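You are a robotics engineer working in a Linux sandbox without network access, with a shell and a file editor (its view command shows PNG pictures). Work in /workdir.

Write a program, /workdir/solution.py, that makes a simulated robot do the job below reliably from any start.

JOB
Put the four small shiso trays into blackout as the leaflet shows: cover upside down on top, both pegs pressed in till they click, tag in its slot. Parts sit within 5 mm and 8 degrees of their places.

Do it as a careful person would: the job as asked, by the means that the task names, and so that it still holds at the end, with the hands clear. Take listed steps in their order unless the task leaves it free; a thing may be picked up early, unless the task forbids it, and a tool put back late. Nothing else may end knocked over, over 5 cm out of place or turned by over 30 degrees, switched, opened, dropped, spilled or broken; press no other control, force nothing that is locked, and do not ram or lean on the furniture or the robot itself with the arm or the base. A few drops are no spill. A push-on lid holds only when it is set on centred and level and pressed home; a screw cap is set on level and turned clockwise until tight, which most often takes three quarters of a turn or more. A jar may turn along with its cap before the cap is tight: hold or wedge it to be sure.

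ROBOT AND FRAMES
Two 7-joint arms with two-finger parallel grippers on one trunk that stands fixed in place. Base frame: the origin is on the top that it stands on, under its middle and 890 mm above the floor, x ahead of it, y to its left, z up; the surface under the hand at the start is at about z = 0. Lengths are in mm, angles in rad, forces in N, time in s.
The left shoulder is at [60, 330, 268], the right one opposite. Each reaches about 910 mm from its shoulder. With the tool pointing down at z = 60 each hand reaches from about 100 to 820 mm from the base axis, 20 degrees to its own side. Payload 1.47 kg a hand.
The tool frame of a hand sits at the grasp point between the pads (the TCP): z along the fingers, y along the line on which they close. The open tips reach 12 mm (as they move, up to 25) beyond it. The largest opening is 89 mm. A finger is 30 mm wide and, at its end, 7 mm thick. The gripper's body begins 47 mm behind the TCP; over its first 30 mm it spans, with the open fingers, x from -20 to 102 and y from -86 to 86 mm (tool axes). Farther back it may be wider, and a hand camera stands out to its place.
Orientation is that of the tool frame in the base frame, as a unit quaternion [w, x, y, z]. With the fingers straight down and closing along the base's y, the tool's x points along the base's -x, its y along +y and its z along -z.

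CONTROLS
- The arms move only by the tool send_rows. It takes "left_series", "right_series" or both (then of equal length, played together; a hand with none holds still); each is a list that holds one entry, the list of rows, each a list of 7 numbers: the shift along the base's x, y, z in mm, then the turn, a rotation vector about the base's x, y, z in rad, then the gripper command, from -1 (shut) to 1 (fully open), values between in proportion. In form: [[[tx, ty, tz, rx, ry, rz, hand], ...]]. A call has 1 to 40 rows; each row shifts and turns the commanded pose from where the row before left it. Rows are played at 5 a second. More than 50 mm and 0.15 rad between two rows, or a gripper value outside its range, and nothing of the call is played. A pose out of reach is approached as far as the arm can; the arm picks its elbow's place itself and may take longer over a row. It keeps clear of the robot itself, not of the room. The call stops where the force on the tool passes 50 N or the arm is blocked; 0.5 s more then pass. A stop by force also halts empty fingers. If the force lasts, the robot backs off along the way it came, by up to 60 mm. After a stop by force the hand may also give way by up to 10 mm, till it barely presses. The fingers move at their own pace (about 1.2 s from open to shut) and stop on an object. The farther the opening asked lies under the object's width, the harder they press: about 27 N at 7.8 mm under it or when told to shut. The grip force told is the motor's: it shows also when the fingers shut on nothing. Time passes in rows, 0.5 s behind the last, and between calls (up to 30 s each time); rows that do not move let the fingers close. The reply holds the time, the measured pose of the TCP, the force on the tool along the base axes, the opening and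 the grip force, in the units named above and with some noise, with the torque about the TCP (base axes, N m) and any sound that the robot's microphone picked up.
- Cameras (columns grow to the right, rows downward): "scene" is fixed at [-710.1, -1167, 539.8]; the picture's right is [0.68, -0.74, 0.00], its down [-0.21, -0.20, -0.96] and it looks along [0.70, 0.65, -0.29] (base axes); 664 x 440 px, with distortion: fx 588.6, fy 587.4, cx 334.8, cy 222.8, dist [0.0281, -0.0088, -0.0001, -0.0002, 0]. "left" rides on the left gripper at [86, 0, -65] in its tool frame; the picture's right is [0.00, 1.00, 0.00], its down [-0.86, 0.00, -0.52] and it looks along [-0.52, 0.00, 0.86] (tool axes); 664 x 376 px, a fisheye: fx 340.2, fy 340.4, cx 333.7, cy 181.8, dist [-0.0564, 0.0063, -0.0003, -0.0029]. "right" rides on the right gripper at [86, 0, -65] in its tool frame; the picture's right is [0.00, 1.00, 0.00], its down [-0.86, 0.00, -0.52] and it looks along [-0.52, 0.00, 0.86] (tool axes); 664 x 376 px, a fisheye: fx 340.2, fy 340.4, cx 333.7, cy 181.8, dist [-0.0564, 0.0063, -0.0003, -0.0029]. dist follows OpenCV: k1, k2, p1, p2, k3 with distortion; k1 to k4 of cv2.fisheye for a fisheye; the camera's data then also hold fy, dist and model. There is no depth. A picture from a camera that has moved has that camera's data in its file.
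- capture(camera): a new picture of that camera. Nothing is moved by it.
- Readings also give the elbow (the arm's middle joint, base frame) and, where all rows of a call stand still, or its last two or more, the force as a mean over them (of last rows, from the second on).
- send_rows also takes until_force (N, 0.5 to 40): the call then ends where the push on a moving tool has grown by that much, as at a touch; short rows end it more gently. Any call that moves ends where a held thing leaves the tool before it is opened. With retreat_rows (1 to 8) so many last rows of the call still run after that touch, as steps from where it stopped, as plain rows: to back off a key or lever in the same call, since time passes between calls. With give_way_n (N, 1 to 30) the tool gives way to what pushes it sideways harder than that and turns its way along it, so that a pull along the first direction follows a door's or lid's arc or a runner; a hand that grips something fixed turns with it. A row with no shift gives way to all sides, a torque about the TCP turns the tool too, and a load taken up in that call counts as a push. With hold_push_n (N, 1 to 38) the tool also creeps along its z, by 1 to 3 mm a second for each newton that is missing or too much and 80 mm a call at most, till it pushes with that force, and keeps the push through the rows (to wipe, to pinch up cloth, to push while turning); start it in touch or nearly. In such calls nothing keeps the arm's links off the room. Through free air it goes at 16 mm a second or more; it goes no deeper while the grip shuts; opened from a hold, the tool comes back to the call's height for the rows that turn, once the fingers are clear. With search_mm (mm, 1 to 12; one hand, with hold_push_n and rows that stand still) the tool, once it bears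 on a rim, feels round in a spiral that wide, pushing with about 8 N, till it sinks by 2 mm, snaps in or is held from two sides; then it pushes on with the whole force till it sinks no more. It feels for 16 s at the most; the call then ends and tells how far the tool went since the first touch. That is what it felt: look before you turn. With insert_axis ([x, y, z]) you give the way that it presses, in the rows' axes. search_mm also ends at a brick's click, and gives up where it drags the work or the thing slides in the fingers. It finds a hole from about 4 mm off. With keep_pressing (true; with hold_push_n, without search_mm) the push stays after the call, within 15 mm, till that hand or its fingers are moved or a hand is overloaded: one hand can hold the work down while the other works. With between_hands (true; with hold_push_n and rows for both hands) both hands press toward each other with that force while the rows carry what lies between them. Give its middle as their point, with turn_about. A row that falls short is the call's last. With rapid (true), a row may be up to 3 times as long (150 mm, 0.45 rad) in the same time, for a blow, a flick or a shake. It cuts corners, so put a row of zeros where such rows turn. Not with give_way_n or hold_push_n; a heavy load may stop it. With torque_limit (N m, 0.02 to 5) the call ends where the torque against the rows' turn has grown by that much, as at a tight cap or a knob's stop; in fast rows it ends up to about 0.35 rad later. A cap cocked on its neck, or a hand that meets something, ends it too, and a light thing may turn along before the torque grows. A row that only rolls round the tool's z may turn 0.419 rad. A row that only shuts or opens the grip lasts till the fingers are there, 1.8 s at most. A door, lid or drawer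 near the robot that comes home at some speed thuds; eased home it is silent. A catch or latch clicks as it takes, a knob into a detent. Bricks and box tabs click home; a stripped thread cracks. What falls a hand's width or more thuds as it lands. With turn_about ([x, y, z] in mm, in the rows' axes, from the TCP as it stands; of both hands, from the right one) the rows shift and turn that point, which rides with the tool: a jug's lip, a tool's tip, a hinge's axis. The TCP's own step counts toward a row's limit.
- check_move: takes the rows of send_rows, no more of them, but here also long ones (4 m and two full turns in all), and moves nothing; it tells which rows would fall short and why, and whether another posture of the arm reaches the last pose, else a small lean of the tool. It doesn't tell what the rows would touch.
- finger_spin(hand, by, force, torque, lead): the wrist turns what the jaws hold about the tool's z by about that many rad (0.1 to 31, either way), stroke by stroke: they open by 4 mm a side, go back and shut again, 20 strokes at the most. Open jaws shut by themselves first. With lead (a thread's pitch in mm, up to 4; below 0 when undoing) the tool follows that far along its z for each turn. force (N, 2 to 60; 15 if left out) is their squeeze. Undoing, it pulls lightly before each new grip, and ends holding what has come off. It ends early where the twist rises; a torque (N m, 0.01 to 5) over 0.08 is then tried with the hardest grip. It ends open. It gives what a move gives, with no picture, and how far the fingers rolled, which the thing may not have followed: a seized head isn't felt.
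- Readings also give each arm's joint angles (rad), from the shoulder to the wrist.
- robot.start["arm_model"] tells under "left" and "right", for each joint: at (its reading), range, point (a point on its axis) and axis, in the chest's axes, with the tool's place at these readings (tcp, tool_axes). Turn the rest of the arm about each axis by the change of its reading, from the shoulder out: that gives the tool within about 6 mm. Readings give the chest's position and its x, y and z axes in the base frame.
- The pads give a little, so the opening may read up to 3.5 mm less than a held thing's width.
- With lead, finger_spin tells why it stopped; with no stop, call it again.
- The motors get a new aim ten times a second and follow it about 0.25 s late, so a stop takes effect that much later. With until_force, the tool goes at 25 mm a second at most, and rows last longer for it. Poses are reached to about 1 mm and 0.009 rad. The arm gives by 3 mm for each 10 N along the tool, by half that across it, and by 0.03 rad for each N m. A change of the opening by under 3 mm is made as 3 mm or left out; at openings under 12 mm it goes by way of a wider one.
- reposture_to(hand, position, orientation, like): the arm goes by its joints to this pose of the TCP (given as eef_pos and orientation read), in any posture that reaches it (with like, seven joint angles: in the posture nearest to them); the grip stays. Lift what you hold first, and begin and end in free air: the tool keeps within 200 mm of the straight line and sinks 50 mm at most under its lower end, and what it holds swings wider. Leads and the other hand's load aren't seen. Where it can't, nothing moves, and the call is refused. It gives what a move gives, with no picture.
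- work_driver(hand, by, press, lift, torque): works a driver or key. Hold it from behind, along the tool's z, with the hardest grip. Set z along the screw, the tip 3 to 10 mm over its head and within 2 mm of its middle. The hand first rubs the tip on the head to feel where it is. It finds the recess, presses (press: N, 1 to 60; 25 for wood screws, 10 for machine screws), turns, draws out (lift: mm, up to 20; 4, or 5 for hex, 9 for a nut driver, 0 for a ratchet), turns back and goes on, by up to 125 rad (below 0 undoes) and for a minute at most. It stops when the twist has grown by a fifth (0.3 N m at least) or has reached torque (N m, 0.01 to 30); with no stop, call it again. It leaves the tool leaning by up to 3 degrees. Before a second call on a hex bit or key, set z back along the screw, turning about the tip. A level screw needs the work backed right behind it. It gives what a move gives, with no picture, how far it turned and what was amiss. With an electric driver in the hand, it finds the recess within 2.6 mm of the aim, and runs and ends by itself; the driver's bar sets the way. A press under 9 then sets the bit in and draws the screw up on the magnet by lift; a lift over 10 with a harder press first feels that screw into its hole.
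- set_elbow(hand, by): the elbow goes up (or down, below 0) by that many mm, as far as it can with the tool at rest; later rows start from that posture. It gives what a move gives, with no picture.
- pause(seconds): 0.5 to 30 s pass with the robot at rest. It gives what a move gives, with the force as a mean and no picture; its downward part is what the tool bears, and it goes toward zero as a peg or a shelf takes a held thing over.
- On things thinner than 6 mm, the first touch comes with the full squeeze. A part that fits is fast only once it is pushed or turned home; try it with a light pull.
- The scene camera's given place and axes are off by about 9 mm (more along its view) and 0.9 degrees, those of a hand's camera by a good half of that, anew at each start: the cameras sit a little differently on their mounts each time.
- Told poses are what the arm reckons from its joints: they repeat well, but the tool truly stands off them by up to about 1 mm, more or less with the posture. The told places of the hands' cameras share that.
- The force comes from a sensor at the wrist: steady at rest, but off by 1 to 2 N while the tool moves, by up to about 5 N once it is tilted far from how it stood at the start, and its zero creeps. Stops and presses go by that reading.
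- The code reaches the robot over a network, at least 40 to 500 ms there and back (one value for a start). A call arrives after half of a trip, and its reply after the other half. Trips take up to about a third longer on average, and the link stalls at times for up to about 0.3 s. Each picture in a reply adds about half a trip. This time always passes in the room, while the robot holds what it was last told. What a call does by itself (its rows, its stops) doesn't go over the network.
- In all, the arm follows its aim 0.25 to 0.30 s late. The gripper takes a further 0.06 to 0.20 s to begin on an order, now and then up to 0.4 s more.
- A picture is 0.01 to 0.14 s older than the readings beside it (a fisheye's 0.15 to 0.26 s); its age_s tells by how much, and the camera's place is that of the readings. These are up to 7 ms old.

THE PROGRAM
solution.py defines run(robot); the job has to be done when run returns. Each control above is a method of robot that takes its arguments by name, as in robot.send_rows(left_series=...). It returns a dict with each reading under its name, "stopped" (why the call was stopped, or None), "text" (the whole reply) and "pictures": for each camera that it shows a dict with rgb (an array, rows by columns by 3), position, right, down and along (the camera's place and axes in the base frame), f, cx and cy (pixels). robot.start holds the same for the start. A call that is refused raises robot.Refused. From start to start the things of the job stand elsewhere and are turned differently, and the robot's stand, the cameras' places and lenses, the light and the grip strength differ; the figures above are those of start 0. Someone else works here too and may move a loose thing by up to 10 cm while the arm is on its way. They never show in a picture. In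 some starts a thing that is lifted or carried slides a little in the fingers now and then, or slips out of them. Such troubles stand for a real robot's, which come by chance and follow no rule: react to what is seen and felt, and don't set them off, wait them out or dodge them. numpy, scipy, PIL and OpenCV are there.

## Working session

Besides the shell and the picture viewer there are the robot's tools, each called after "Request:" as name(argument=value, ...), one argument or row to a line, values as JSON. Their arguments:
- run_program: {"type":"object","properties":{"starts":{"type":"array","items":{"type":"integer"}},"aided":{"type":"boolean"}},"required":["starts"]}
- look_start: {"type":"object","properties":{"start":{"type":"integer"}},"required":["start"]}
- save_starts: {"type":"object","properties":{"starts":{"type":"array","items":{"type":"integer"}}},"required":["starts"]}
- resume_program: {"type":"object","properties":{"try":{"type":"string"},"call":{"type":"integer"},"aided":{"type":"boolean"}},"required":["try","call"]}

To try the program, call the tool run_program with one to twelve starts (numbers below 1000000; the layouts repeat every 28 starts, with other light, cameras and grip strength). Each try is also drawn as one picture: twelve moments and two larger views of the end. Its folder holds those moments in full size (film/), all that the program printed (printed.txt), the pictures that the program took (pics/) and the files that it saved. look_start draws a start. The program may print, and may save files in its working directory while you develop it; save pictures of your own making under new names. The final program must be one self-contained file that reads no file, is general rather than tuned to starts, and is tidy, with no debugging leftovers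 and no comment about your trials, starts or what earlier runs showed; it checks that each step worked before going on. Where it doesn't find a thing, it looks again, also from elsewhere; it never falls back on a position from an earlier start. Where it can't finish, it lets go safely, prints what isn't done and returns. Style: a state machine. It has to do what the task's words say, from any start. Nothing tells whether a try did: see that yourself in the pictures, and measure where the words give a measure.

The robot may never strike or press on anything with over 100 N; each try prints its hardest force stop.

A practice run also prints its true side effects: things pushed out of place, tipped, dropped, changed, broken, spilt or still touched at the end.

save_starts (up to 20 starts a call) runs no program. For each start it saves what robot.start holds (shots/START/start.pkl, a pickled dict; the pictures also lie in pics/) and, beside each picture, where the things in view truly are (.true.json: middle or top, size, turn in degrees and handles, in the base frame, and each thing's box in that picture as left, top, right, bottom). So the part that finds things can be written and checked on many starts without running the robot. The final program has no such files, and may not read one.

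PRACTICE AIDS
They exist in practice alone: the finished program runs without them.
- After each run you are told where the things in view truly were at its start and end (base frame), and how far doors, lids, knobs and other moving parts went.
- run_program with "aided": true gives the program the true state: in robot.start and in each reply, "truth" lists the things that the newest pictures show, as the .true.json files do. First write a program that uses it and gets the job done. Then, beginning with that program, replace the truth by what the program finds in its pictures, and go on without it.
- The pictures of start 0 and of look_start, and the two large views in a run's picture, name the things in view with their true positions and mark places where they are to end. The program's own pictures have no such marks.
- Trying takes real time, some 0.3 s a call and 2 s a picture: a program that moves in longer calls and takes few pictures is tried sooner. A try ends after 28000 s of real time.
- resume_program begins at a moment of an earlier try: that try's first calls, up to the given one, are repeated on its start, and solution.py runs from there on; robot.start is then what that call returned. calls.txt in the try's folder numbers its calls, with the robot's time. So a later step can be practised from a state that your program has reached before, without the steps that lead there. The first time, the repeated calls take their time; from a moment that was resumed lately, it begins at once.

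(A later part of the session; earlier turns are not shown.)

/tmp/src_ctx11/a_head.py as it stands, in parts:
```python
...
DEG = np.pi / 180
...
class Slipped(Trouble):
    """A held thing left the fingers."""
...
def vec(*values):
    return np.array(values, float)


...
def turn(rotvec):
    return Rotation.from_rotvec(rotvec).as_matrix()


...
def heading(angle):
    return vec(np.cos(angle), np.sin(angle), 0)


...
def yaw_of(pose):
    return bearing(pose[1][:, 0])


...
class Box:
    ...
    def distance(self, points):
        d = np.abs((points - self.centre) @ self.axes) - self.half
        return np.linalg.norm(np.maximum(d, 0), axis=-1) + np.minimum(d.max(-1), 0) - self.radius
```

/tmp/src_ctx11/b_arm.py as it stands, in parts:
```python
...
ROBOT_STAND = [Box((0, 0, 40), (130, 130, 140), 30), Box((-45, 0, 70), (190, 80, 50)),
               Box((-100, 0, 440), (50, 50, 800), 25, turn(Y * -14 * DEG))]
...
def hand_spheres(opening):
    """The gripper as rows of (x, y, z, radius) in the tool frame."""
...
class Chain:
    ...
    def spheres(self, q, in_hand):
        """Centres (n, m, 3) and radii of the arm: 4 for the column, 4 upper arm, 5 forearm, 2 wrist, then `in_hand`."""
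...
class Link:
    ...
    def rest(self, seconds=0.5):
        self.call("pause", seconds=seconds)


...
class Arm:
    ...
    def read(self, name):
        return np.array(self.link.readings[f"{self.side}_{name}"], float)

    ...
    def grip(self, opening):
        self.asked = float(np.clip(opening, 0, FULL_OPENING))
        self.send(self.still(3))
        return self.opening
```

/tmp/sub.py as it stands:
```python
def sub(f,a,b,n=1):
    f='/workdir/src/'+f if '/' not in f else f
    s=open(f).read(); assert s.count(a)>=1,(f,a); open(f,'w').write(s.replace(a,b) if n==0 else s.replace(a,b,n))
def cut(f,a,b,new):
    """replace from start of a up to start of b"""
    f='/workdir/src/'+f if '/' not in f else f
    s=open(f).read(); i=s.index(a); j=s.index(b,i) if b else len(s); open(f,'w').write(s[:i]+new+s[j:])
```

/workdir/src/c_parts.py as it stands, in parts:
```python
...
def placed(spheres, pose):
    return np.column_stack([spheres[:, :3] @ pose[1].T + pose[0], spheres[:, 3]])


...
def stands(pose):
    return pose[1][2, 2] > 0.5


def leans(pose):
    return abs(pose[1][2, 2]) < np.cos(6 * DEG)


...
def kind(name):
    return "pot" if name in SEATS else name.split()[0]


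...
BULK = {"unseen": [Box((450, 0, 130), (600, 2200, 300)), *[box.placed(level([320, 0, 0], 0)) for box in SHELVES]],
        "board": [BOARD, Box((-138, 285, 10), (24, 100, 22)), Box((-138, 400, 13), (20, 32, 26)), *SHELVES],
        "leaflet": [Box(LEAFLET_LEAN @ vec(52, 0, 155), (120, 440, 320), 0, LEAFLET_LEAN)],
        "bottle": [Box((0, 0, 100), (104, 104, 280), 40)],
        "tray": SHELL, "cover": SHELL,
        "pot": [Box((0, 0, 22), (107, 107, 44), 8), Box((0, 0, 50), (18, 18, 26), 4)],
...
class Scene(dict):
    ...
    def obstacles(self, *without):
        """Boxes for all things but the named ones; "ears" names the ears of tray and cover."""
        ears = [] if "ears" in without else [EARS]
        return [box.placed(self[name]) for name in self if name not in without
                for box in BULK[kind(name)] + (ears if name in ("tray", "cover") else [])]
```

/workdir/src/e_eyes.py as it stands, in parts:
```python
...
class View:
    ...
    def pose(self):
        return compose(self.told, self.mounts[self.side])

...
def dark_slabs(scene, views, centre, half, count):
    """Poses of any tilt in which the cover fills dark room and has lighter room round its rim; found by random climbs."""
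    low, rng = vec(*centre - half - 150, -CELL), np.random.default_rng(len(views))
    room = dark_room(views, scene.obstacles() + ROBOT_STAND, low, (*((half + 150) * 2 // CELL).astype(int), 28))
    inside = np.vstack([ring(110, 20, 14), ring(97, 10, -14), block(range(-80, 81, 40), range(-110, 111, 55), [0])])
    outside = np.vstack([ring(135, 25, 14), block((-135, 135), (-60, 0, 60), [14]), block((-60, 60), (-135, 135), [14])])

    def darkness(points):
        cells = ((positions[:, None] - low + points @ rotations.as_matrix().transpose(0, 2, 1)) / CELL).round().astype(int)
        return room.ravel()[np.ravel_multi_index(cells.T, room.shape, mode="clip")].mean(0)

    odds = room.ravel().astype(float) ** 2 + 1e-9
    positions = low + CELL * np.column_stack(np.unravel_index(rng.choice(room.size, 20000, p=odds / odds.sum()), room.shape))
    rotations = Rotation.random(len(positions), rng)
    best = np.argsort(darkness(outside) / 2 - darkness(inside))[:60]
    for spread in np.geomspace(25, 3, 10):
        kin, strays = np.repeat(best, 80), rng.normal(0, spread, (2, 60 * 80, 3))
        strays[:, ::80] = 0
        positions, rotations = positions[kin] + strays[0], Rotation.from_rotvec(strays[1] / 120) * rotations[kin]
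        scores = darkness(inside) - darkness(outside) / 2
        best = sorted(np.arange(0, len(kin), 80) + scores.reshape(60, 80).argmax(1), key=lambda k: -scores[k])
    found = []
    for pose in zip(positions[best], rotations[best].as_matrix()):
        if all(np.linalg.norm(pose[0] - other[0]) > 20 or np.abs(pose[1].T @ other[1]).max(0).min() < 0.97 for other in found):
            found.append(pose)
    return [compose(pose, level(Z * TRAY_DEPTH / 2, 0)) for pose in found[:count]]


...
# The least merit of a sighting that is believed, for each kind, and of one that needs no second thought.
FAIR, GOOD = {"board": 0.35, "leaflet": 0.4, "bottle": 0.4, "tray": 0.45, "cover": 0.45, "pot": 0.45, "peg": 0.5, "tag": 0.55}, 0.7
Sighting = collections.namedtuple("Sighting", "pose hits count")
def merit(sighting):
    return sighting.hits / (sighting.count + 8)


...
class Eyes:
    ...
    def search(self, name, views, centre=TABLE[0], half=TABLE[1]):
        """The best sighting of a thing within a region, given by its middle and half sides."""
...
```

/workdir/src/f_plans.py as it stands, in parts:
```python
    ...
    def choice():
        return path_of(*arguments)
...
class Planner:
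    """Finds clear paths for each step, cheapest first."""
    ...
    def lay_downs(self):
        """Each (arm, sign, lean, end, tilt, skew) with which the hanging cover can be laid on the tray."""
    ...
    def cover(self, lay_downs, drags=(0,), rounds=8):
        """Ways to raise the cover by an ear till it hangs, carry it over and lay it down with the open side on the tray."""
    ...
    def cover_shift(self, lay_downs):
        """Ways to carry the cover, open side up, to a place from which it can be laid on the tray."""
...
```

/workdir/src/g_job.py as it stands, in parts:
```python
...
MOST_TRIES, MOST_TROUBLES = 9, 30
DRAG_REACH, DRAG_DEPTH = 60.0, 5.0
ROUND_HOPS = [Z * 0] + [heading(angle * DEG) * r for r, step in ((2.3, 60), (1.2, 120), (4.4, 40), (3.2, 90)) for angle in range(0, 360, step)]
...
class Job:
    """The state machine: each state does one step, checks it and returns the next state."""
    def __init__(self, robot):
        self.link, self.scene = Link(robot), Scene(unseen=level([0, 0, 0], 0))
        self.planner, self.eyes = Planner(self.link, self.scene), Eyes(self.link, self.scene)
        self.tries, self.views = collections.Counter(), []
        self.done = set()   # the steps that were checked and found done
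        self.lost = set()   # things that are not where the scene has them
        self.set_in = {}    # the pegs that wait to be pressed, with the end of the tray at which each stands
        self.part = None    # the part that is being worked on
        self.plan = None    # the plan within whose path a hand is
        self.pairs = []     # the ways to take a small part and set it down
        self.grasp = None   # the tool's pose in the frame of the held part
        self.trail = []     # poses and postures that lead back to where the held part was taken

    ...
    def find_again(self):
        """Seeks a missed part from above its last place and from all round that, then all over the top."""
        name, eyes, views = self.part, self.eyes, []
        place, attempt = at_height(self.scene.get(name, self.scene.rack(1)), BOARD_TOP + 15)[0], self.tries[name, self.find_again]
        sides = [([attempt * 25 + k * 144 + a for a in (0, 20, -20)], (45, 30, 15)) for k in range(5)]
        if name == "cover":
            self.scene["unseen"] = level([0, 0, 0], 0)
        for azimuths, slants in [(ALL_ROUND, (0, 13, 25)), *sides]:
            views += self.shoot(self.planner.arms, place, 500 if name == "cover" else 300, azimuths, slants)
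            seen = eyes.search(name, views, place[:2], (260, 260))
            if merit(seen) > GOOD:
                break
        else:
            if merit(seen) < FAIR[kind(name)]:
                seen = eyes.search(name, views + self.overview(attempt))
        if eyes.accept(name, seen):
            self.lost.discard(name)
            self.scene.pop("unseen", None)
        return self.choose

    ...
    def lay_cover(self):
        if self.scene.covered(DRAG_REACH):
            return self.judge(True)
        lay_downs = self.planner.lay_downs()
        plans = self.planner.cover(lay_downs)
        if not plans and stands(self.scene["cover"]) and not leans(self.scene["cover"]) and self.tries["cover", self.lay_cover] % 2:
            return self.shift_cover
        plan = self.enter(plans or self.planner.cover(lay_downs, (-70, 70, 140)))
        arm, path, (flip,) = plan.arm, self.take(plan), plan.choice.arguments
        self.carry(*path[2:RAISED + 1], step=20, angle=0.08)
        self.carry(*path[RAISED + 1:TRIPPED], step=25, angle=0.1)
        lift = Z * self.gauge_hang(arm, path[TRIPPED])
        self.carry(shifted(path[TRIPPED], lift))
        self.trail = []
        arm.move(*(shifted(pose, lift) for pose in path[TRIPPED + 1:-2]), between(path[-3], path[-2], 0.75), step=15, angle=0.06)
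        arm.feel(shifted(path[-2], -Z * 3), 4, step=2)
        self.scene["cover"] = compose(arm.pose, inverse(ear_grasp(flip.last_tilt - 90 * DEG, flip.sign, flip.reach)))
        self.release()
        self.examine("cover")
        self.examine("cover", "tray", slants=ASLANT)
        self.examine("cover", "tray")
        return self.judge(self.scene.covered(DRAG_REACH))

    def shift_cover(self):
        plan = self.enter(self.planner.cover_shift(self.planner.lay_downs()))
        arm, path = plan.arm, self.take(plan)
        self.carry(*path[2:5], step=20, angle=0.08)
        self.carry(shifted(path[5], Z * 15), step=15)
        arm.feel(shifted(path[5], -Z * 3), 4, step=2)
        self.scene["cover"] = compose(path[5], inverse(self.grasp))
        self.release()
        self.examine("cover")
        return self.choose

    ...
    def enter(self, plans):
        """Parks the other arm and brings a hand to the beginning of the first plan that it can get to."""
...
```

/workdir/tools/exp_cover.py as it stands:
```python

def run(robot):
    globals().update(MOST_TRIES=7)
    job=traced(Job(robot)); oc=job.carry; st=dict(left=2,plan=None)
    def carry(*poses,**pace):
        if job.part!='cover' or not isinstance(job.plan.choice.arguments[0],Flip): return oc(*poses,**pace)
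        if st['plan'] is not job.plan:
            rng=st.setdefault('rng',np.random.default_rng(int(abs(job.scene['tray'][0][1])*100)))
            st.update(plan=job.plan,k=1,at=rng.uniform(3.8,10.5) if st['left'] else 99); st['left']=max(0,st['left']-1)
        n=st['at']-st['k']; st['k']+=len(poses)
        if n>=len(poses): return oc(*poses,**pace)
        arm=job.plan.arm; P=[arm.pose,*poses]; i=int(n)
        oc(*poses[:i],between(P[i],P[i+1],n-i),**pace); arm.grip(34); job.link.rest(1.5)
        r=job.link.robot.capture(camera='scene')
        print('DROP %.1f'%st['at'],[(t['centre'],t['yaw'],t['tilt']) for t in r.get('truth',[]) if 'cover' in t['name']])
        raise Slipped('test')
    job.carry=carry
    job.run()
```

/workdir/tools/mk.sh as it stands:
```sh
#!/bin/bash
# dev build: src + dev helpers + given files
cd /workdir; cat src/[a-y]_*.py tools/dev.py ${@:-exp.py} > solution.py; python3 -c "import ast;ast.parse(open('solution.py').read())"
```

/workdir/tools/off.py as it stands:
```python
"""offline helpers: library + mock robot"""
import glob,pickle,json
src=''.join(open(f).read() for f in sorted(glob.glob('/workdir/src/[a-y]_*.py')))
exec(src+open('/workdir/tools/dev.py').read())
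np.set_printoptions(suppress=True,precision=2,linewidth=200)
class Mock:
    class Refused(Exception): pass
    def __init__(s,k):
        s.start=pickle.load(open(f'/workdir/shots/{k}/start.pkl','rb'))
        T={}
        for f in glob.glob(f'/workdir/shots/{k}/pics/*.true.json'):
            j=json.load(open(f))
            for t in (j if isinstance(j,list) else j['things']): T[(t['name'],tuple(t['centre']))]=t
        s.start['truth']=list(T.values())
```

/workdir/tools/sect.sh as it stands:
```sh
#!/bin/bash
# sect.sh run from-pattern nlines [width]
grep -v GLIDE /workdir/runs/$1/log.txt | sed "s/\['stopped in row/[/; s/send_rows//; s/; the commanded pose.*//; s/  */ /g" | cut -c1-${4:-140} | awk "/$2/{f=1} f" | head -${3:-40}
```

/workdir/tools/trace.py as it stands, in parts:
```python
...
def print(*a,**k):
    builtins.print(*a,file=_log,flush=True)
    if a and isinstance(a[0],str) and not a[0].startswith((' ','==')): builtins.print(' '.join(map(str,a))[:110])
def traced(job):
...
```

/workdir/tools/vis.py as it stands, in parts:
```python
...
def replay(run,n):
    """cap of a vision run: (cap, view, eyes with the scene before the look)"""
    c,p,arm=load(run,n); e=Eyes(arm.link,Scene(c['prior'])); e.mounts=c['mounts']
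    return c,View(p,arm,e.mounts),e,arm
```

View /workdir/view/m.png

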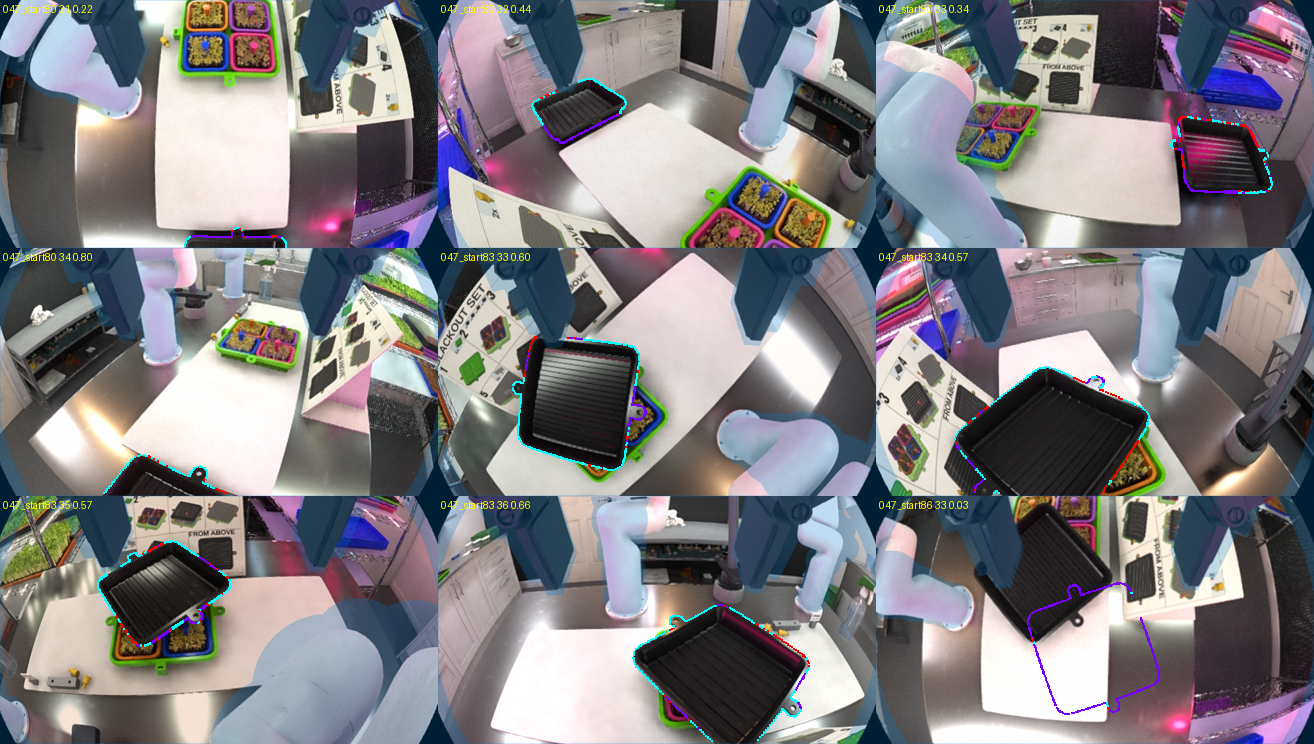

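```bash
cd /workdir && cat > /tmp/e3.py <<'E'
exec(open('/tmp/sub.py').read())
sub('e_eyes.py','scene.obstacles() + ROBOT_STAND, low','scene.obstacles("unseen") + ROBOT_STAND, low')
sub('e_eyes.py','"cover": 0.45','"cover": 0.3')
sub('g_job.py','''            if merit(seen) > GOOD:
                break
        else:''','''            if merit(seen) > GOOD and (name != "cover" or len(views) > 2):
                break
        else:''')
E
python3 /tmp/e3.py; cat > /tmp/t1.py <<'E'
exec(open('/workdir/tools/vis.py').read())
import time
for run,ns in (('047_start80',range(31,37)),('047_start83',range(33,39)),('047_start83',range(33,36))):
    R=[replay(run,n) for n in ns]; views=[r[1] for r in R]; e=R[0][2]
    s=e.search('cover',views,e.scene['cover'][0][:2],(260,260)); e.scene['cover']=s.pose; e.scene.pop('unseen')
    print(s.pose[0],yaw_of(s.pose)/DEG,s.pose[1][2,2])
    P=Planner(e.link,e.scene); t0=time.time(); L=P.lay_downs()
    for drags in ((0,),(-70,70,140)):
        plans=P.cover(L,drags); print(run,round(merit(s),2),len(L),len(plans),round(time.time()-t0,1),[(p.arm.side,round(p.cost,1),np.round(p.choice.arguments[0][:10],2).tolist(),p.choice.arguments[0].height) for p in plans[:2]])
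E
python3 /tmp/t1.py
```

```text
[ 353.4  -792.52   40.  ] -1.7851579535373578 0.9999999990043459
047_start80 0.46 32 2 2.1 [('right', np.float64(2.4), [-1.0, -0.35, 0.0, 0.96, 0.0, 8.0, 1.0, 0.0, 0.0, 0.0], 100), ('right', np.float64(2.8), [-1.0, 0.09, 0.0, 0.96, 0.0, 8.0, -1.0, 0.44, 0.0, 1.0], 40)]
047_start80 0.46 32 2 5.0 [('right', np.float64(2.5), [-1.0, -0.35, 0.0, 0.96, -70.0, 8.0, -1.0, 0.0, 0.0, 1.0], 40), ('right', np.float64(2.5), [-1.0, -0.35, 0.0, 0.96, -70.0, 8.0, -1.0, 0.0, 0.0, 1.0], 40)]
[ 384.11 -132.42  116.61] 126.17375464858367 0.9999876343857206
047_start83 0.58 38 0 1.6 []
047_start83 0.58 38 0 2.1 []
[ 383.92 -132.56  117.52] 126.23792471868522 0.9999959536922268
047_start83 0.58 38 0 1.6 []
047_start83 0.58 38 0 2.1 []
```

```bash
cd /workdir && cat > /tmp/e4.py <<'E'
exec(open('/tmp/sub.py').read())
sub('g_job.py','''        if not plans and stands(self.scene["cover"]) and not leans(self.scene["cover"]) and self.tries["cover", self.lay_cover] % 2:
            return self.shift_cover
        plan = self.enter(plans or self.planner.cover(lay_downs, (-70, 70, 140)))''','''        self.shifts = self.planner.cover_shift(lay_downs) if not plans and stands(self.scene["cover"]) else []
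        if self.shifts:
            return self.shift_cover
        plan = self.enter(plans or self.planner.cover(lay_downs, DRAGS))''')
sub('g_job.py','self.enter(self.planner.cover_shift(self.planner.lay_downs()))','self.enter(self.shifts)')
sub('g_job.py','''        self.grasp = None ''','''        self.shifts = []    # the ways to bring the cover to a place from which it can be laid on
        self.grasp = None ''')
sub('g_job.py','DRAG_REACH, DRAG_DEPTH = 60.0, 5.0','DRAG_REACH, DRAG_DEPTH, DRAGS = 60.0, 5.0, (-70, 70, 140)')
E
python3 /tmp/e4.py; cat > /tmp/t1.py <<'E'
exec(open('/workdir/tools/vis.py').read())
import time
def tp(c,yaw,tilt,toward):
    R=turn(heading(toward*DEG+np.pi/2)*tilt*DEG)@turn(Z*(yaw+90)*DEG); return vec(*c)+R[:,2]*20,R
for run,n,pose in (('047_start83',33,tp([384,-132,97],-144,0,0)),('047_start86',33,tp([319,-267,71],132,18,-90))):
    c,v,e,arm=replay(run,n); e.scene['cover']=pose; e.scene.pop('unseen')
    P=Planner(e.link,e.scene); t0=time.time(); L=P.lay_downs()
    for f in (lambda:P.cover(L),lambda:P.cover_shift(L),lambda:P.cover(L,DRAGS)):
        plans=f(); print(run,len(L),len(plans),round(time.time()-t0,1),[(p.arm.side,round(p.cost,1)) for p in plans[:2]])
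E
python3 /tmp/t1.py
```

```text
047_start83 38 0 1.5 []
047_start83 38 6 7.1 [('right', np.float64(2.2)), ('right', np.float64(2.5))]
047_start83 38 0 7.7 []
047_start86 38 4 7.8 [('right', np.float64(1.4)), ('right', np.float64(1.4))]
047_start86 38 6 13.7 [('right', np.float64(2.1)), ('right', np.float64(2.2))]
047_start86 38 4 32.1 [('right', np.float64(1.5)), ('right', np.float64(1.5))]
```

```bash
cd /workdir && tools/mk.sh tools/trace.py tools/trace_eyes.py tools/exp_cover.py
```

```text
(no output)
```

Request:
run_program(
  starts=[83,86,88,89,90,91,92,93],
  aided=true,
)

```text
start 83: the program ran to its end; ended at 885 s after 527 calls; force stops 0; side effects: none; picture: runs/048_start83/film.png
truly, at the start (base frame, mm): square watering tray middle [331.0, -130.0, 28.0], turned -90.0 degrees; small shiso tray middle [285.0, 245.0, 40.0], turned -91.0 degrees; small shiso tray middle [463.0, 135.0, 40.0], turned -2.0 degrees; small shiso tray middle [285.0, 105.0, 40.0], turned 91.0 degrees; small shiso tray middle [492.0, 277.0, 39.0], turned -155.0 degrees; square cover tray middle [309.0, -434.0, 28.0], turned 179.0 degrees; crop tag middle [187.0, 250.0, 37.0], turned -90.0 degrees; rim peg middle [190.0, 63.0, 17.0], turned -107.0 degrees; rim peg middle [219.0, 107.0, 17.0], turned -22.0 degrees; blackout leaflet middle [595.0, -150.0, 133.0], turned -90.0 degrees; misting bottle trigger middle [269.0, 408.0, 184.0], turned to -0.0 degrees (shut 0.0, open 20.0); misting bottle middle [239.0, 413.0, 114.0], turned 170.0 degrees; tray work board middle [325.0, -150.0, 17.0], turned -90.0 degrees
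truly, at the end (base frame, mm): square watering tray middle [332.0, -126.0, 28.0], turned -90.0 degrees; small shiso tray middle [286.0, -73.0, 46.0], turned 0.0 degrees; small shiso tray middle [396.0, -182.0, 46.0], turned 90.0 degrees; small shiso tray middle [287.0, -181.0, 46.0], turned 180.0 degrees; square cover tray middle [342.0, -126.0, 68.0], turned 90.0 degrees; crop tag middle [210.0, -125.0, 51.0], turned -90.0 degrees; rim peg middle [341.0, -260.0, 55.0], turned -80.0 degrees; rim peg middle [342.0, 8.0, 54.0], turned 81.0 degrees; misting bottle trigger middle [269.0, 408.0, 184.0], turned to -0.0 degrees (shut 0.0, open 20.0); misting bottle middle [239.0, 413.0, 114.0], turned 170.0 degrees
truly, parts that move: misting bottle trigger turns from 0 (shut) to 20 (open) degrees: -0 at the start, -0 to -0 on the way, -0 at the end
seat_pot: stopped in row 5 (left hand): the held thing left the tool; the commanded pose is now the measured o
seat_pot: something is not where it was
DROP 5.6 [([420.0, -440.0, 28.0], -175.0, 0)]
lay_cover: test
DROP 8.8 [([303.0, -533.0, 28.0], -98.0, 0)]
lay_cover: test
The blackout set is complete.

start 86: the program ran to its end; ended at 1235 s after 633 calls; force stops 0; side effects: none; picture: runs/048_start86/film.png
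truly, at the start (base frame, mm): square watering tray middle [325.0, -123.0, 28.0], turned -91.0 degrees; small shiso tray middle [342.0, 289.0, 40.0], turned 4.0 degrees; small shiso tray middle [420.0, 111.0, 40.0], turned -1.0 degrees; small shiso tray middle [282.0, 113.0, 40.0], turned 90.0 degrees; small shiso tray middle [501.0, 285.0, 38.0], turned 14.0 degrees; square cover tray middle [369.0, -530.0, 28.0], turned -180.0 degrees; crop tag middle [186.0, 259.0, 37.0], turned -91.0 degrees; rim peg middle [185.0, 174.0, 29.0], turned -91.0 degrees; rim peg middle [148.0, 121.0, 9.0], turned -179.0 degrees; misting bottle trigger middle [269.0, 408.0, 184.0], turned to -0.0 degrees (shut 0.0, open 20.0); blackout leaflet middle [595.0, -150.0, 133.0], turned -90.0 degrees; misting bottle middle [239.0, 413.0, 114.0], turned 170.0 degrees; tray work board middle [318.0, -143.0, 17.0], turned -91.0 degrees
truly, at the end (base frame, mm): square watering tray middle [326.0, -118.0, 28.0], turned -91.0 degrees; square cover tray middle [335.0, -118.0, 68.0], turned 89.0 degrees; crop tag middle [204.0, -116.0, 51.0], turned 90.0 degrees; rim peg middle [333.0, -252.0, 54.0], turned -92.0 degrees; rim peg middle [337.0, 16.0, 54.0], turned 62.0 degrees; misting bottle trigger middle [269.0, 408.0, 184.0], turned to -0.0 degrees (shut 0.0, open 20.0); misting bottle middle [239.0, 413.0, 114.0], turned 170.0 degrees
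truly, parts that move: misting bottle trigger turns from 0 (shut) to 20 (open) degrees: -0 at the start, -0 to -0 on the way, -0 at the end
seat_pot: stopped in row 5 (left hand): the held thing left the tool; the commanded pose is now the measured o
DROP 9.8 [([364.0, -471.0, 28.0], 103.0, 0)]
lay_cover: test
DROP 6.9 [([442.0, -660.0, 25.0], 116.0, 3)]
lay_cover: test
lay_cover: stopped in row 5 (right hand): the held thing left the tool; the commanded pose is now the measured
insert_tag: stopped in row 6 (right hand): the held thing left the tool; the commanded pose is now the measure
The blackout set is complete.

start 88: the program ran to its end; ended at 1005 s after 580 calls; force stops 0; side effects: none; picture: runs/048_start88/film.png
truly, at the start (base frame, mm): square watering tray middle [318.0, -75.0, 28.0], turned 8.0 degrees; small shiso tray middle [350.0, 305.0, 40.0], turned 71.0 degrees; small shiso tray middle [423.0, 155.0, 40.0], turned 0.0 degrees; small shiso tray middle [285.0, 155.0, 40.0], turned 91.0 degrees; small shiso tray middle [503.0, 331.0, 37.0], turned -6.0 degrees; square cover tray middle [307.0, -485.0, 28.0], turned -161.0 degrees; crop tag middle [187.0, 300.0, 37.0], turned -90.0 degrees; rim peg middle [187.0, 215.0, 29.0], turned -90.0 degrees; rim peg middle [187.0, 117.0, 17.0], turned -106.0 degrees; misting bottle trigger middle [269.0, 458.0, 184.0], turned to -0.0 degrees (shut 0.0, open 20.0); blackout leaflet middle [595.0, -100.0, 133.0], turned -90.0 degrees; misting bottle middle [239.0, 463.0, 114.0], turned 170.0 degrees; tray work board middle [325.0, -100.0, 17.0], turned -90.0 degrees
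truly, at the end (base frame, mm): square watering tray middle [314.0, -75.0, 28.0], turned 8.0 degrees; square cover tray middle [312.0, -67.0, 68.0], turned 8.0 degrees; crop tag middle [332.0, -197.0, 51.0], turned 8.0 degrees; rim peg middle [180.0, -86.0, 54.0], turned -172.0 degrees; rim peg middle [445.0, -48.0, 54.0], turned 58.0 degrees; misting bottle trigger middle [269.0, 458.0, 184.0], turned to -0.0 degrees (shut 0.0, open 20.0); misting bottle middle [239.0, 463.0, 114.0], turned 170.0 degrees
truly, parts that move: misting bottle trigger turns from 0 (shut) to 20 (open) degrees: -0 at the start, -0 to -0 on the way, -0 at the end
DROP 6.1 [([136.0, -544.0, 27.0], -160.0, 3)]
lay_cover: test
DROP 9.3 [([373.0, -208.0, 67.0], 175.0, 20)]
lay_cover: test
The blackout set is complete.

start 89: the program ran to its end; ended at 1102 s after 648 calls; force stops 0; side effects: none; picture: runs/048_start89/film.png
truly, at the start (base frame, mm): square watering tray middle [324.0, -210.0, 28.0], turned 86.0 degrees; small shiso tray middle [285.0, 195.0, 40.0], turned -91.0 degrees; small shiso tray middle [471.0, 101.0, 40.0], turned 161.0 degrees; small shiso tray middle [295.0, 38.0, 40.0], turned -176.0 degrees; small shiso tray middle [578.0, 274.0, 32.0], turned 165.0 degrees; square cover tray middle [313.0, -570.0, 28.0], turned 92.0 degrees; crop tag middle [187.0, 200.0, 37.0], turned -90.0 degrees; rim peg middle [187.0, 115.0, 29.0], turned -90.0 degrees; rim peg middle [208.0, 53.0, 17.0], turned 169.0 degrees; misting bottle trigger middle [269.0, 358.0, 184.0], turned to -0.0 degrees (shut 0.0, open 20.0); misting bottle middle [239.0, 363.0, 114.0], turned 170.0 degrees; tray work board middle [325.0, -200.0, 17.0], turned -90.0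 degrees; blackout leaflet middle [602.0, -206.0, 133.0], turned -89.0 degrees
truly, at the end (base frame, mm): square watering tray middle [324.0, -209.0, 28.0], turned 86.0 degrees; square cover tray middle [316.0, -209.0, 68.0], turned 86.0 degrees; crop tag middle [446.0, -218.0, 51.0], turned -94.0 degrees; rim peg middle [326.0, -75.0, 54.0], turned 40.0 degrees; rim peg middle [305.0, -342.0, 54.0], turned -121.0 degrees
truly, parts that move: misting bottle trigger turns from 0 (shut) to 20 (open) degrees: -0 at the start, -0 to -0 on the way, -0 at the end
DROP 7.0 [([309.0, -788.0, 20.0], 87.0, 0)]
lay_cover: test
DROP 9.7 [([240.0, -583.0, 28.0], -104.0, 0)]
lay_cover: test
peg_to_tray: stopped (right hand): the held thing left the tool; the commanded pose is now the measured one
peg_to_tray: stopped (left hand): the arm was blocked; the commanded pose is now the measured one
The blackout set is complete.

start 90: the program ran to its end; ended at 485 s after 287 calls; force stops 0; side effects: dark dome is still touched; picture: runs/048_start90/film.png
truly, at the start (base frame, mm): square watering tray middle [291.0, -102.0, 28.0], turned -165.0 degrees; small shiso tray middle [285.0, 295.0, 40.0], turned -91.0 degrees; small shiso tray middle [467.0, 177.0, 40.0], turned 1.0 degrees; small shiso tray middle [285.0, 155.0, 40.0], turned 91.0 degrees; small shiso tray middle [472.0, 336.0, 40.0], turned 60.0 degrees; square cover tray middle [320.0, -503.0, 28.0], turned -150.0 degrees; crop tag middle [187.0, 300.0, 37.0], turned -90.0 degrees; rim peg middle [187.0, 215.0, 29.0], turned -90.0 degrees; rim peg middle [178.0, 115.0, 17.0], turned 157.0 degrees; blackout leaflet middle [595.0, -100.0, 133.0], turned -90.0 degrees; misting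 bottle trigger middle [269.0, 458.0, 184.0], turned to -0.0 degrees (shut 0.0, open 20.0); misting bottle middle [239.0, 463.0, 114.0], turned 170.0 degrees; tray work board middle [325.0, -100.0, 17.0], turned -90.0 degrees
truly, at the end (base frame, mm): square watering tray middle [296.0, -94.0, 28.0], turned -163.0 degrees; small shiso tray middle [367.0, -139.0, 45.0], turned -74.0 degrees; small shiso tray middle [335.0, -35.0, 46.0], turned 16.0 degrees; small shiso tray middle [261.0, -172.0, 45.0], turned 106.0 degrees; small shiso tray middle [230.0, -67.0, 45.0], turned 17.0 degrees; square cover tray middle [165.0, -301.0, 147.0], turned -138.0 degrees; crop tag middle [187.0, 300.0, 37.0], turned -90.0 degrees; rim peg middle [187.0, 215.0, 29.0], turned -90.0 degrees; rim peg middle [178.0, 116.0, 17.0], turned 158.0 degrees; misting bottle trigger middle [269.0, 458.0, 184.0], turned to -0.0 degrees (shut 0.0, open 20.0); misting bottle middle [239.0, 463.0, 114.0], turned 170.0 degrees
truly, parts that move: misting bottle trigger turns from 0 (shut) to 20 (open) degrees: -0 at the start, -0 to -0 on the way, -0 at the end
DROP 9.0 [([184.0, -313.0, 153.0], -107.0, 80)]
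lay_cover: test
find_again: stopped (right hand): the arm was blocked (upper arm on something outside); the commanded pose is 
find_again: stopped (right hand): the arm was blocked (upper arm on something outside); the commanded pose is 
find_again: stopped (right hand): the arm was blocked (upper arm on something outside); the commanded pose is 
find_again: stopped (right hand): the arm was blocked (upper arm on something outside); the commanded pose is 
find_again: stopped (right hand): the arm was blocked (upper arm on something outside); the commanded pose is 
find_again: stopped (right hand): the arm was blocked (upper arm on something outside); the commanded pose is 
find_again: stopped (right hand): the arm was blocked (upper arm on something outside); the commanded pose is 
Not done: cover, peg 1, peg 2, tag

start 91: the program ran to its end; ended at 1074 s after 582 calls; force stops 0; side effects: none; picture: runs/048_start91/film.png
truly, at the start (base frame, mm): square watering tray middle [261.0, 65.0, 28.0], turned -166.0 degrees; small shiso tray middle [290.0, 517.0, 40.0], turned -100.0 degrees; small shiso tray middle [417.0, 347.0, 40.0], turned -1.0 degrees; small shiso tray middle [279.0, 351.0, 40.0], turned 90.0 degrees; small shiso tray middle [474.0, 543.0, 40.0], turned -31.0 degrees; square cover tray middle [287.0, -300.0, 28.0], turned -97.0 degrees; crop tag middle [185.0, 498.0, 37.0], turned -91.0 degrees; rim peg middle [183.0, 413.0, 29.0], turned -91.0 degrees; rim peg middle [192.0, 254.0, 17.0], turned 109.0 degrees; misting bottle trigger middle [269.0, 658.0, 184.0], turned to -0.0 degrees (shut 0.0, open 20.0); blackout leaflet middle [595.0, 100.0, 133.0], turned -90.0 degrees; tray work board middle [313.0, 95.0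, 17.0], turned -91.0 degrees; misting bottle middle [239.0, 663.0, 114.0], turned 170.0 degrees
truly, at the end (base frame, mm): square watering tray middle [261.0, 64.0, 28.0], turned -166.0 degrees; square cover tray middle [263.0, 56.0, 68.0], turned -166.0 degrees; crop tag middle [233.0, 183.0, 51.0], turned -167.0 degrees; rim peg middle [133.0, 24.0, 54.0], turned 111.0 degrees; rim peg middle [394.0, 87.0, 54.0], turned 25.0 degrees; misting bottle middle [239.0, 663.0, 114.0], turned 170.0 degrees
truly, parts that move: misting bottle trigger turns from 0 (shut) to 20 (open) degrees: -0 at the start, -0 to -0 on the way, -0 at the end
DROP 5.4 [([273.0, -423.0, 25.0], -97.0, 3)]
lay_cover: test
DROP 7.7 [([325.0, -456.0, 23.0], -81.0, 3)]
lay_cover: test
The blackout set is complete.

start 92: the program ran to its end; ended at 1657 s after 977 calls; force stops 0; side effects: dark dome on the floor; picture: runs/048_start92/film.png
truly, at the start (base frame, mm): square watering tray middle [324.0, -214.0, 28.0], turned -90.0 degrees; small shiso tray middle [314.0, 197.0, 40.0], turned -88.0 degrees; small shiso tray middle [415.0, 21.0, 40.0], turned 0.0 degrees; small shiso tray middle [277.0, 21.0, 40.0], turned 91.0 degrees; small shiso tray middle [467.0, 221.0, 40.0], turned 92.0 degrees; square cover tray middle [318.0, -603.0, 28.0], turned -75.0 degrees; crop tag middle [179.0, 166.0, 37.0], turned -90.0 degrees; rim peg middle [208.0, 42.0, 17.0], turned -177.0 degrees; rim peg middle [191.0, -12.0, 17.0], turned -62.0 degrees; blackout leaflet middle [597.0, -290.0, 133.0], turned -89.0 degrees; tray work board middle [318.0, -234.0, 17.0], turned -90.0 degrees; misting bottle trigger middle [269.0, 358.0, 184.0], turned to -0.0 degrees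 (shut 0.0, open 20.0); misting bottle middle [239.0, 363.0, 114.0], turned 170.0 degrees
truly, at the end (base frame, mm): square watering tray middle [324.0, -214.0, 28.0], turned -90.0 degrees; small shiso tray middle [388.0, -159.0, 46.0], turned -90.0 degrees; small shiso tray middle [278.0, -160.0, 46.0], turned 0.0 degrees; small shiso tray middle [388.0, -269.0, 46.0], turned 90.0 degrees; small shiso tray middle [277.0, -270.0, 46.0], turned 90.0 degrees; crop tag middle [179.0, 166.0, 37.0], turned -90.0 degrees; rim peg middle [208.0, 42.0, 17.0], turned -177.0 degrees; rim peg middle [191.0, -12.0, 17.0], turned -62.0 degrees
truly, parts that move: misting bottle trigger turns from 0 (shut) to 20 (open) degrees: -0 at the start, -0 to -0 on the way, -0 at the end
DROP 6.3 [([126.0, -764.0, 24.0], -152.0, 4)]
lay_cover: test
DROP 4.8 [([455.0, -969.0, -870.0], 86.0, 0)]
lay_cover: test
Not done: cover, peg 1, peg 2, tag

start 93: the program ran to its end; ended at 864 s after 556 calls; force stops 0; side effects: none; picture: runs/048_start93/film.png
truly, at the start (base frame, mm): square watering tray middle [331.0, -180.0, 28.0], turned -90.0 degrees; small shiso tray middle [285.0, 195.0, 40.0], turned -91.0 degrees; small shiso tray middle [423.0, 55.0, 40.0], turned 0.0 degrees; small shiso tray middle [285.0, 55.0, 40.0], turned 91.0 degrees; small shiso tray middle [545.0, 220.0, 32.0], turned 85.0 degrees; square cover tray middle [259.0, -502.0, 28.0], turned -179.0 degrees; crop tag middle [187.0, 200.0, 37.0], turned -90.0 degrees; rim peg middle [187.0, 55.0, 29.0], turned 15.0 degrees; rim peg middle [170.0, -84.0, 17.0], turned -179.0 degrees; misting bottle trigger middle [269.0, 358.0, 184.0], turned to -0.0 degrees (shut 0.0,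 open 20.0); misting bottle middle [239.0, 363.0, 114.0], turned 170.0 degrees; blackout leaflet middle [595.0, -200.0, 133.0], turned -90.0 degrees; tray work board middle [325.0, -200.0, 17.0], turned -90.0 degrees
truly, at the end (base frame, mm): square watering tray middle [332.0, -180.0, 28.0], turned -90.0 degrees; square cover tray middle [342.0, -180.0, 68.0], turned 90.0 degrees; crop tag middle [210.0, -179.0, 51.0], turned 90.0 degrees; rim peg middle [341.0, -314.0, 54.0], turned 20.0 degrees; rim peg middle [341.0, -46.0, 54.0], turned 100.0 degrees
truly, parts that move: misting bottle trigger turns from 0 (shut) to 20 (open) degrees: -0 at the start, -0 to -0 on the way, -0 at the end
seat_pot: the fingers missed purple, 0 mm apart
DROP 5.7 [([414.0, -517.0, 28.0], 170.0, 0)]
lay_cover: test
DROP 4.6 [([336.0, -597.0, 28.0], -113.0, 0)]
lay_cover: test
The blackout set is complete.
```

```bash
cd /workdir && tools/sect.sh 048_start89 "held thing left" 32 190; echo; tools/sect.sh 048_start90 "DROP" 12 190
```

```text
 reposture_to right 639.3 [309.1, -348.6, 158.3] F [-0.1, 0.7, 0.4] w 0.0 ['heard: thud', 'stopped (right hand): the held thing left the tool
peg_to_tray: stopped (right hand): the held thing left the tool
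== recover peg 2 639.3
== find_again peg 2 643.0
 plan right 0.1 tilt 25 args [1.57, 0.0]
 found 46 True 0.79 42 peg 2 [304.7, -430.2, 17.0] yaw -116 tilt 90 ERR [-0.3, -1.2, -0.0] ttilt 90
== place_peg peg 1 651.2
== shift_part peg 1 651.2
 plan right 1.1 tilt 0 args [8.0, 0.0]
 see 47 peg 1 [207.8, 52.6, 17.0] yaw 63 tilt 90 ERR [-0.2, -0.4, 0.0] ttilt 90 moved 0.6
 right 5 669.7 [218.4, 51.0, 34.9] F [0.1, 0.5, 0.2] w 44.4 []
 plan right 0.7 tilt 0 args [8.0, 0.0]
 right 3 680.7 [287.0, 40.5, 35.0] F [0.2, 0.4, 0.3] w 36.0 [ 9 (right hand): TOUCH']
 see 48 peg 1 [273.9, 40.3, 17.0] yaw 92 tilt 90 ERR [-0.1, 0.3, -0.0] ttilt 90 moved 1.4
== place_peg peg 1 685.5
== peg_to_tray peg 1 685.5
 plan left 1.7 tilt 45 args [3.0, 0.0]
 see 49 peg 1 [274.6, 42.4, 17.0] yaw 92 tilt 90 ERR [0.6, 2.4, -0.0] ttilt 90 moved 2.3
 left 5 711.0 [274.0, 62.3, 38.5] F [0.3, 1.0, -2.9] w 26.0 []
 reposture_to left 721.6 [462.1, 16.6, 158.3] F [-0.6, -8.6, -14.2] w 17.6 ['stopped (left hand): the arm was blocked
peg_to_tray: stopped (left hand): the arm was blocked
== recover peg 1 721.6
 left 4 732.2 [274.0, 63.3, 38.0] F [0.2, 0.8, -2.9] w 17.6 []
 plan left 0.3 tilt 25 args [3.14, 0.0]
 see 50 peg 1 [274.0, 41.5, 16.7] yaw -128 tilt 90 ERR [1.0, -0.5, -0.3] ttilt 90 moved 1.7
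== place_peg peg 1 747.0
== peg_to_tray peg 1 747.0
 plan right 1.8 tilt 45 args [3.0, 0.0]
 see 51 peg 1 [273.3, 41.6, 16.7] yaw -128 tilt 90 ERR [0.3, -0.4, -0.3] ttilt 90 moved 0.7
 right 5 772.1 [272.8, 62.3, 37.6] F [0.0, 0.6, 0.2] w 26.0 []
 plan right 0.5 tilt 45 args [3.0, 0.0]
 see 52 tray [315.2, -209.0, 48.0] yaw -4 tilt 0 ERR [0.2, 0.3, 0.0] ttilt 0 moved 0.9

DROP 9.0 [([184.0, -313.0, 153.0], -107.0, 80)]
lay_cover: test
== recover cover 393.8
== find_again cover 397.5
 reposture_to right 401.9 [269.4, -656.2, 413.5] F [0.0, -0.4, -0.7] w 40.1 ['the right upper arm leant on something, up to 13 N']
 plan left 0.3 tilt 25 args [4.71, 0.0]
 plan right 0.3 tilt 20 args [0.79, 0.79]
 plan right 0.3 tilt 20 args [2.6, 0.79]
 plan right 0.3 tilt 20 args [5.46, 0.79]
 reposture_to right 458.4 [455.9, -267.8, 342.4] F [0.2, -0.2, -0.1] w 88.3 ['the right upper arm leant on something, up to 54 N', 'hardest press of base, trunk or arm so far: 53 N', 'stoppe
find_again: stopped (right hand): the arm was blocked (upper arm on something outside)
== recover cover 458.4
```

View /workdir/runs/048_start90/film.png

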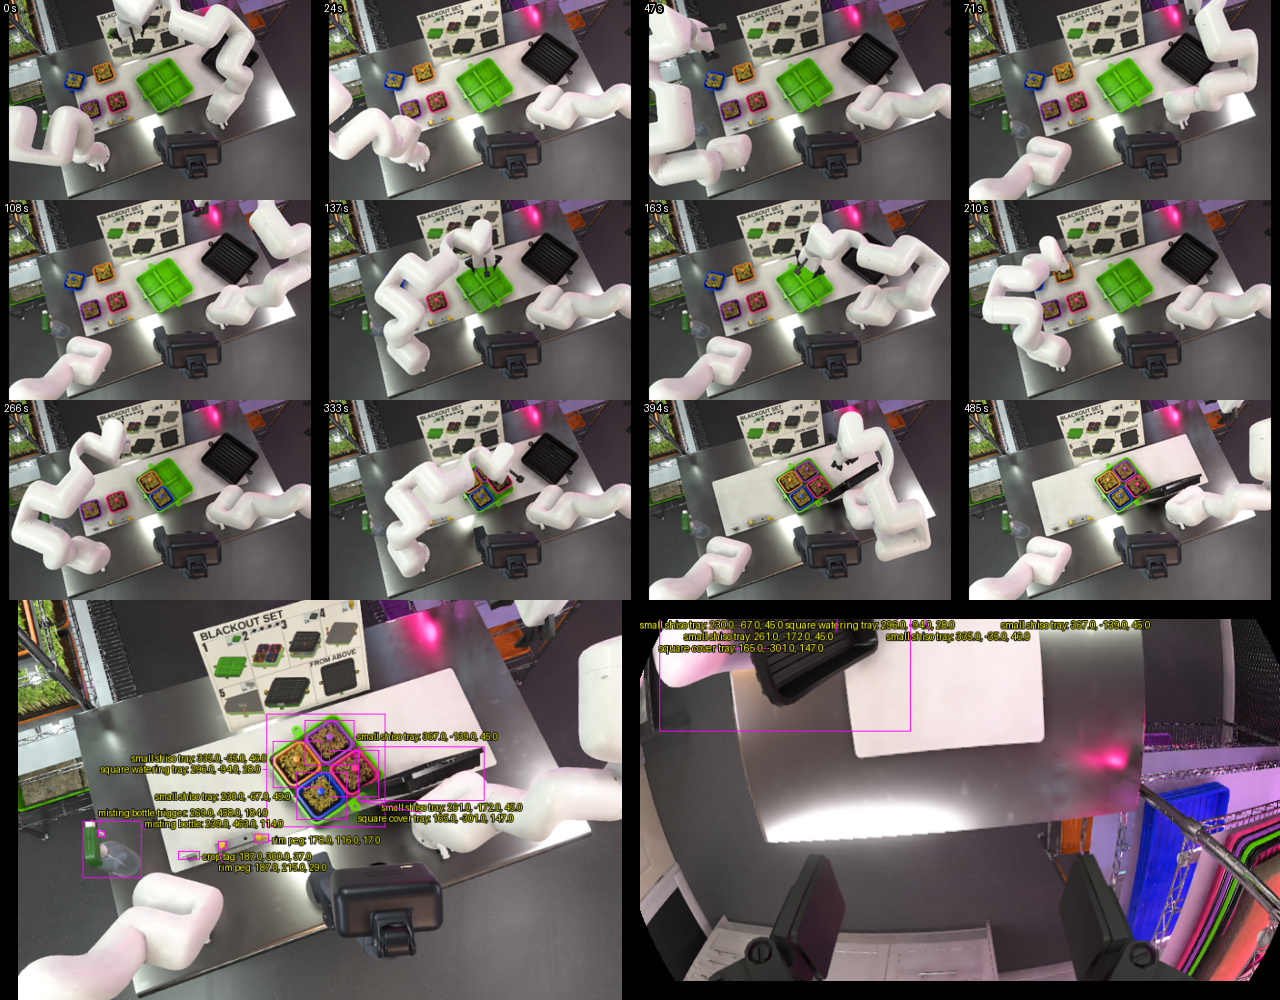

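```bash
cd /workdir && grep -n -B6 -A3 "721.6 " runs/048_start89/log.txt | cut -c1-260 | head -24; cat > /tmp/t2.py <<'E'
exec(open('/workdir/tools/vis.py').read())
c,v,e,arm=replay('048_start89',49)
L=[l for l in open('/workdir/runs/048_start89/log.txt')]
i=[k for k,l in enumerate(L) if '721.6 [' in l][0]
for l in L[i-4:i]:
    if 'GLIDE' not in l: continue
    q=np.array(eval(l[l.rindex('['):])); 
    (C,),r=arm.chain.spheres(q[None],hand_spheres(18)); print(arm.chain.pose(q)[0].round(),arm.chain.pose(q)[1][:,2].round(2))
    for n in e.scene:
        for b in BULK[kind(n)]:
            d=b.placed(e.scene[n]).distance(C)-r
            if d.min()<60: print('   ',n,d.min().round(),d.argmin(),C[d.argmin()].round(),r[d.argmin()])
print(e.scene['leaflet'])
E
python3 /tmp/t2.py
```

```text
305-   see 49  peg 1 [274.6, 42.4, 17.0] yaw 92 tilt 90 ERR [0.6, 2.4, -0.0] ttilt 90 moved 2.3
306-      send_rows left 5 711.0 [274.0, 62.3, 38.5] F [0.3, 1.0, -2.9] w 26.0 []
307-      GLIDE left 1.59 0.56 0.01 [0.45, -0.33, 0.22, 2.91, 1.6, 0.65, -2.3] [0.51, -0.23, 0.13, 2.81, 1.04, 0.41, -2.29]
308-      GLIDE left 1.5 0.54 0.01 [0.51, -0.23, 0.13, 2.81, 1.04, 0.41, -2.29] [0.56, -0.13, 0.05, 2.7, 0.5, 0.18, -2.32]
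309-      GLIDE left 2.3 0.57 0.2 [0.56, -0.13, 0.05, 2.7, 0.5, 0.18, -2.32] [0.41, -0.04, 0.13, 2.62, -0.07, -0.07, -2.31]
310-      GLIDE left 1.3 0.18 0.54 [0.41, -0.04, 0.13, 2.62, -0.07, -0.07, -2.31] [0.59, 0.01, 0.06, 2.6, -0.06, -0.14, -2.46]
311:      reposture_to left  721.6 [462.1, 16.6, 158.3] F [-0.6, -8.6, -14.2] w 17.6 ['stopped (left hand): the arm was blocked; the commanded pose is now the measured one']
312-peg_to_tray: stopped (left hand): the arm was blocked; the commanded pose is now the measured one
313-== recover peg 1 721.6
314-      GLIDE left 1.79 0.51 0.1 [0.59, 0.01, 0.06, 2.6, -0.06, -0.14, -2.46] [0.63, -0.11, 0.02, 2.7, 0.45, 0.13, -2.38]
[335. 102.  90.] [ 0.07 -0.44 -0.89]
    board 52.0 41 [330. 107.  63.] 3.5
[418.  99. 118.] [ 0.28 -0.29 -0.91]
[482.  70. 160.] [ 0.51 -0.3  -0.81]
[461.  17. 158.] [ 0.49 -0.38 -0.78]
(array([ 508.12, -206.33,    0.  ]), array([[ 1.  , -0.01,  0.  ],
       [ 0.01,  1.  , -0.  ],
       [-0.  ,  0.  ,  1.  ]]))
```

```bash
cd /workdir && cat > tools/exp_small.py <<'E'

def run(robot):
    globals().update(MOST_TRIES=6,MOST_TROUBLES=60)
    job=traced(Job(robot)); oc=job.link.call; left={'peg 1':3,'peg 2':3,'tag':4}; st={}
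    def call(name,**k):
        r=oc(name,**k)
        if name=='reposture_to' and job.trail and left.get(job.part):
            rng=st.setdefault('rng',np.random.default_rng(int(abs(job.scene['tray'][0][1])*100)))
            if rng.uniform()<0.4:
                left[job.part]-=1; arm=job.plan.arm; arm.grip(arm.opening+8); job.link.rest(2); job.tries.clear()
                t=job.link.robot.capture(camera='scene')
                print('DROP',job.part,arm.pose[0].round().tolist(),[(t['centre'],t['yaw'],t['tilt']) for t in t.get('truth',[]) if ('crop tag' if job.part=='tag' else 'rim peg') in t['name']])
                raise Slipped('test')
        return r
    job.link.call=call
    job.run()
E
python3 - <<'E'
exec(open('/tmp/sub.py').read())
sub('/workdir/tools/trace.py',"not a[0].startswith((' ','=='))","not a[0].startswith((' ','==','DROP')) and not a[0].endswith(': test')")
E
tools/mk.sh tools/trace.py tools/trace_eyes.py tools/exp_small.py
```

```text
(no output)
```

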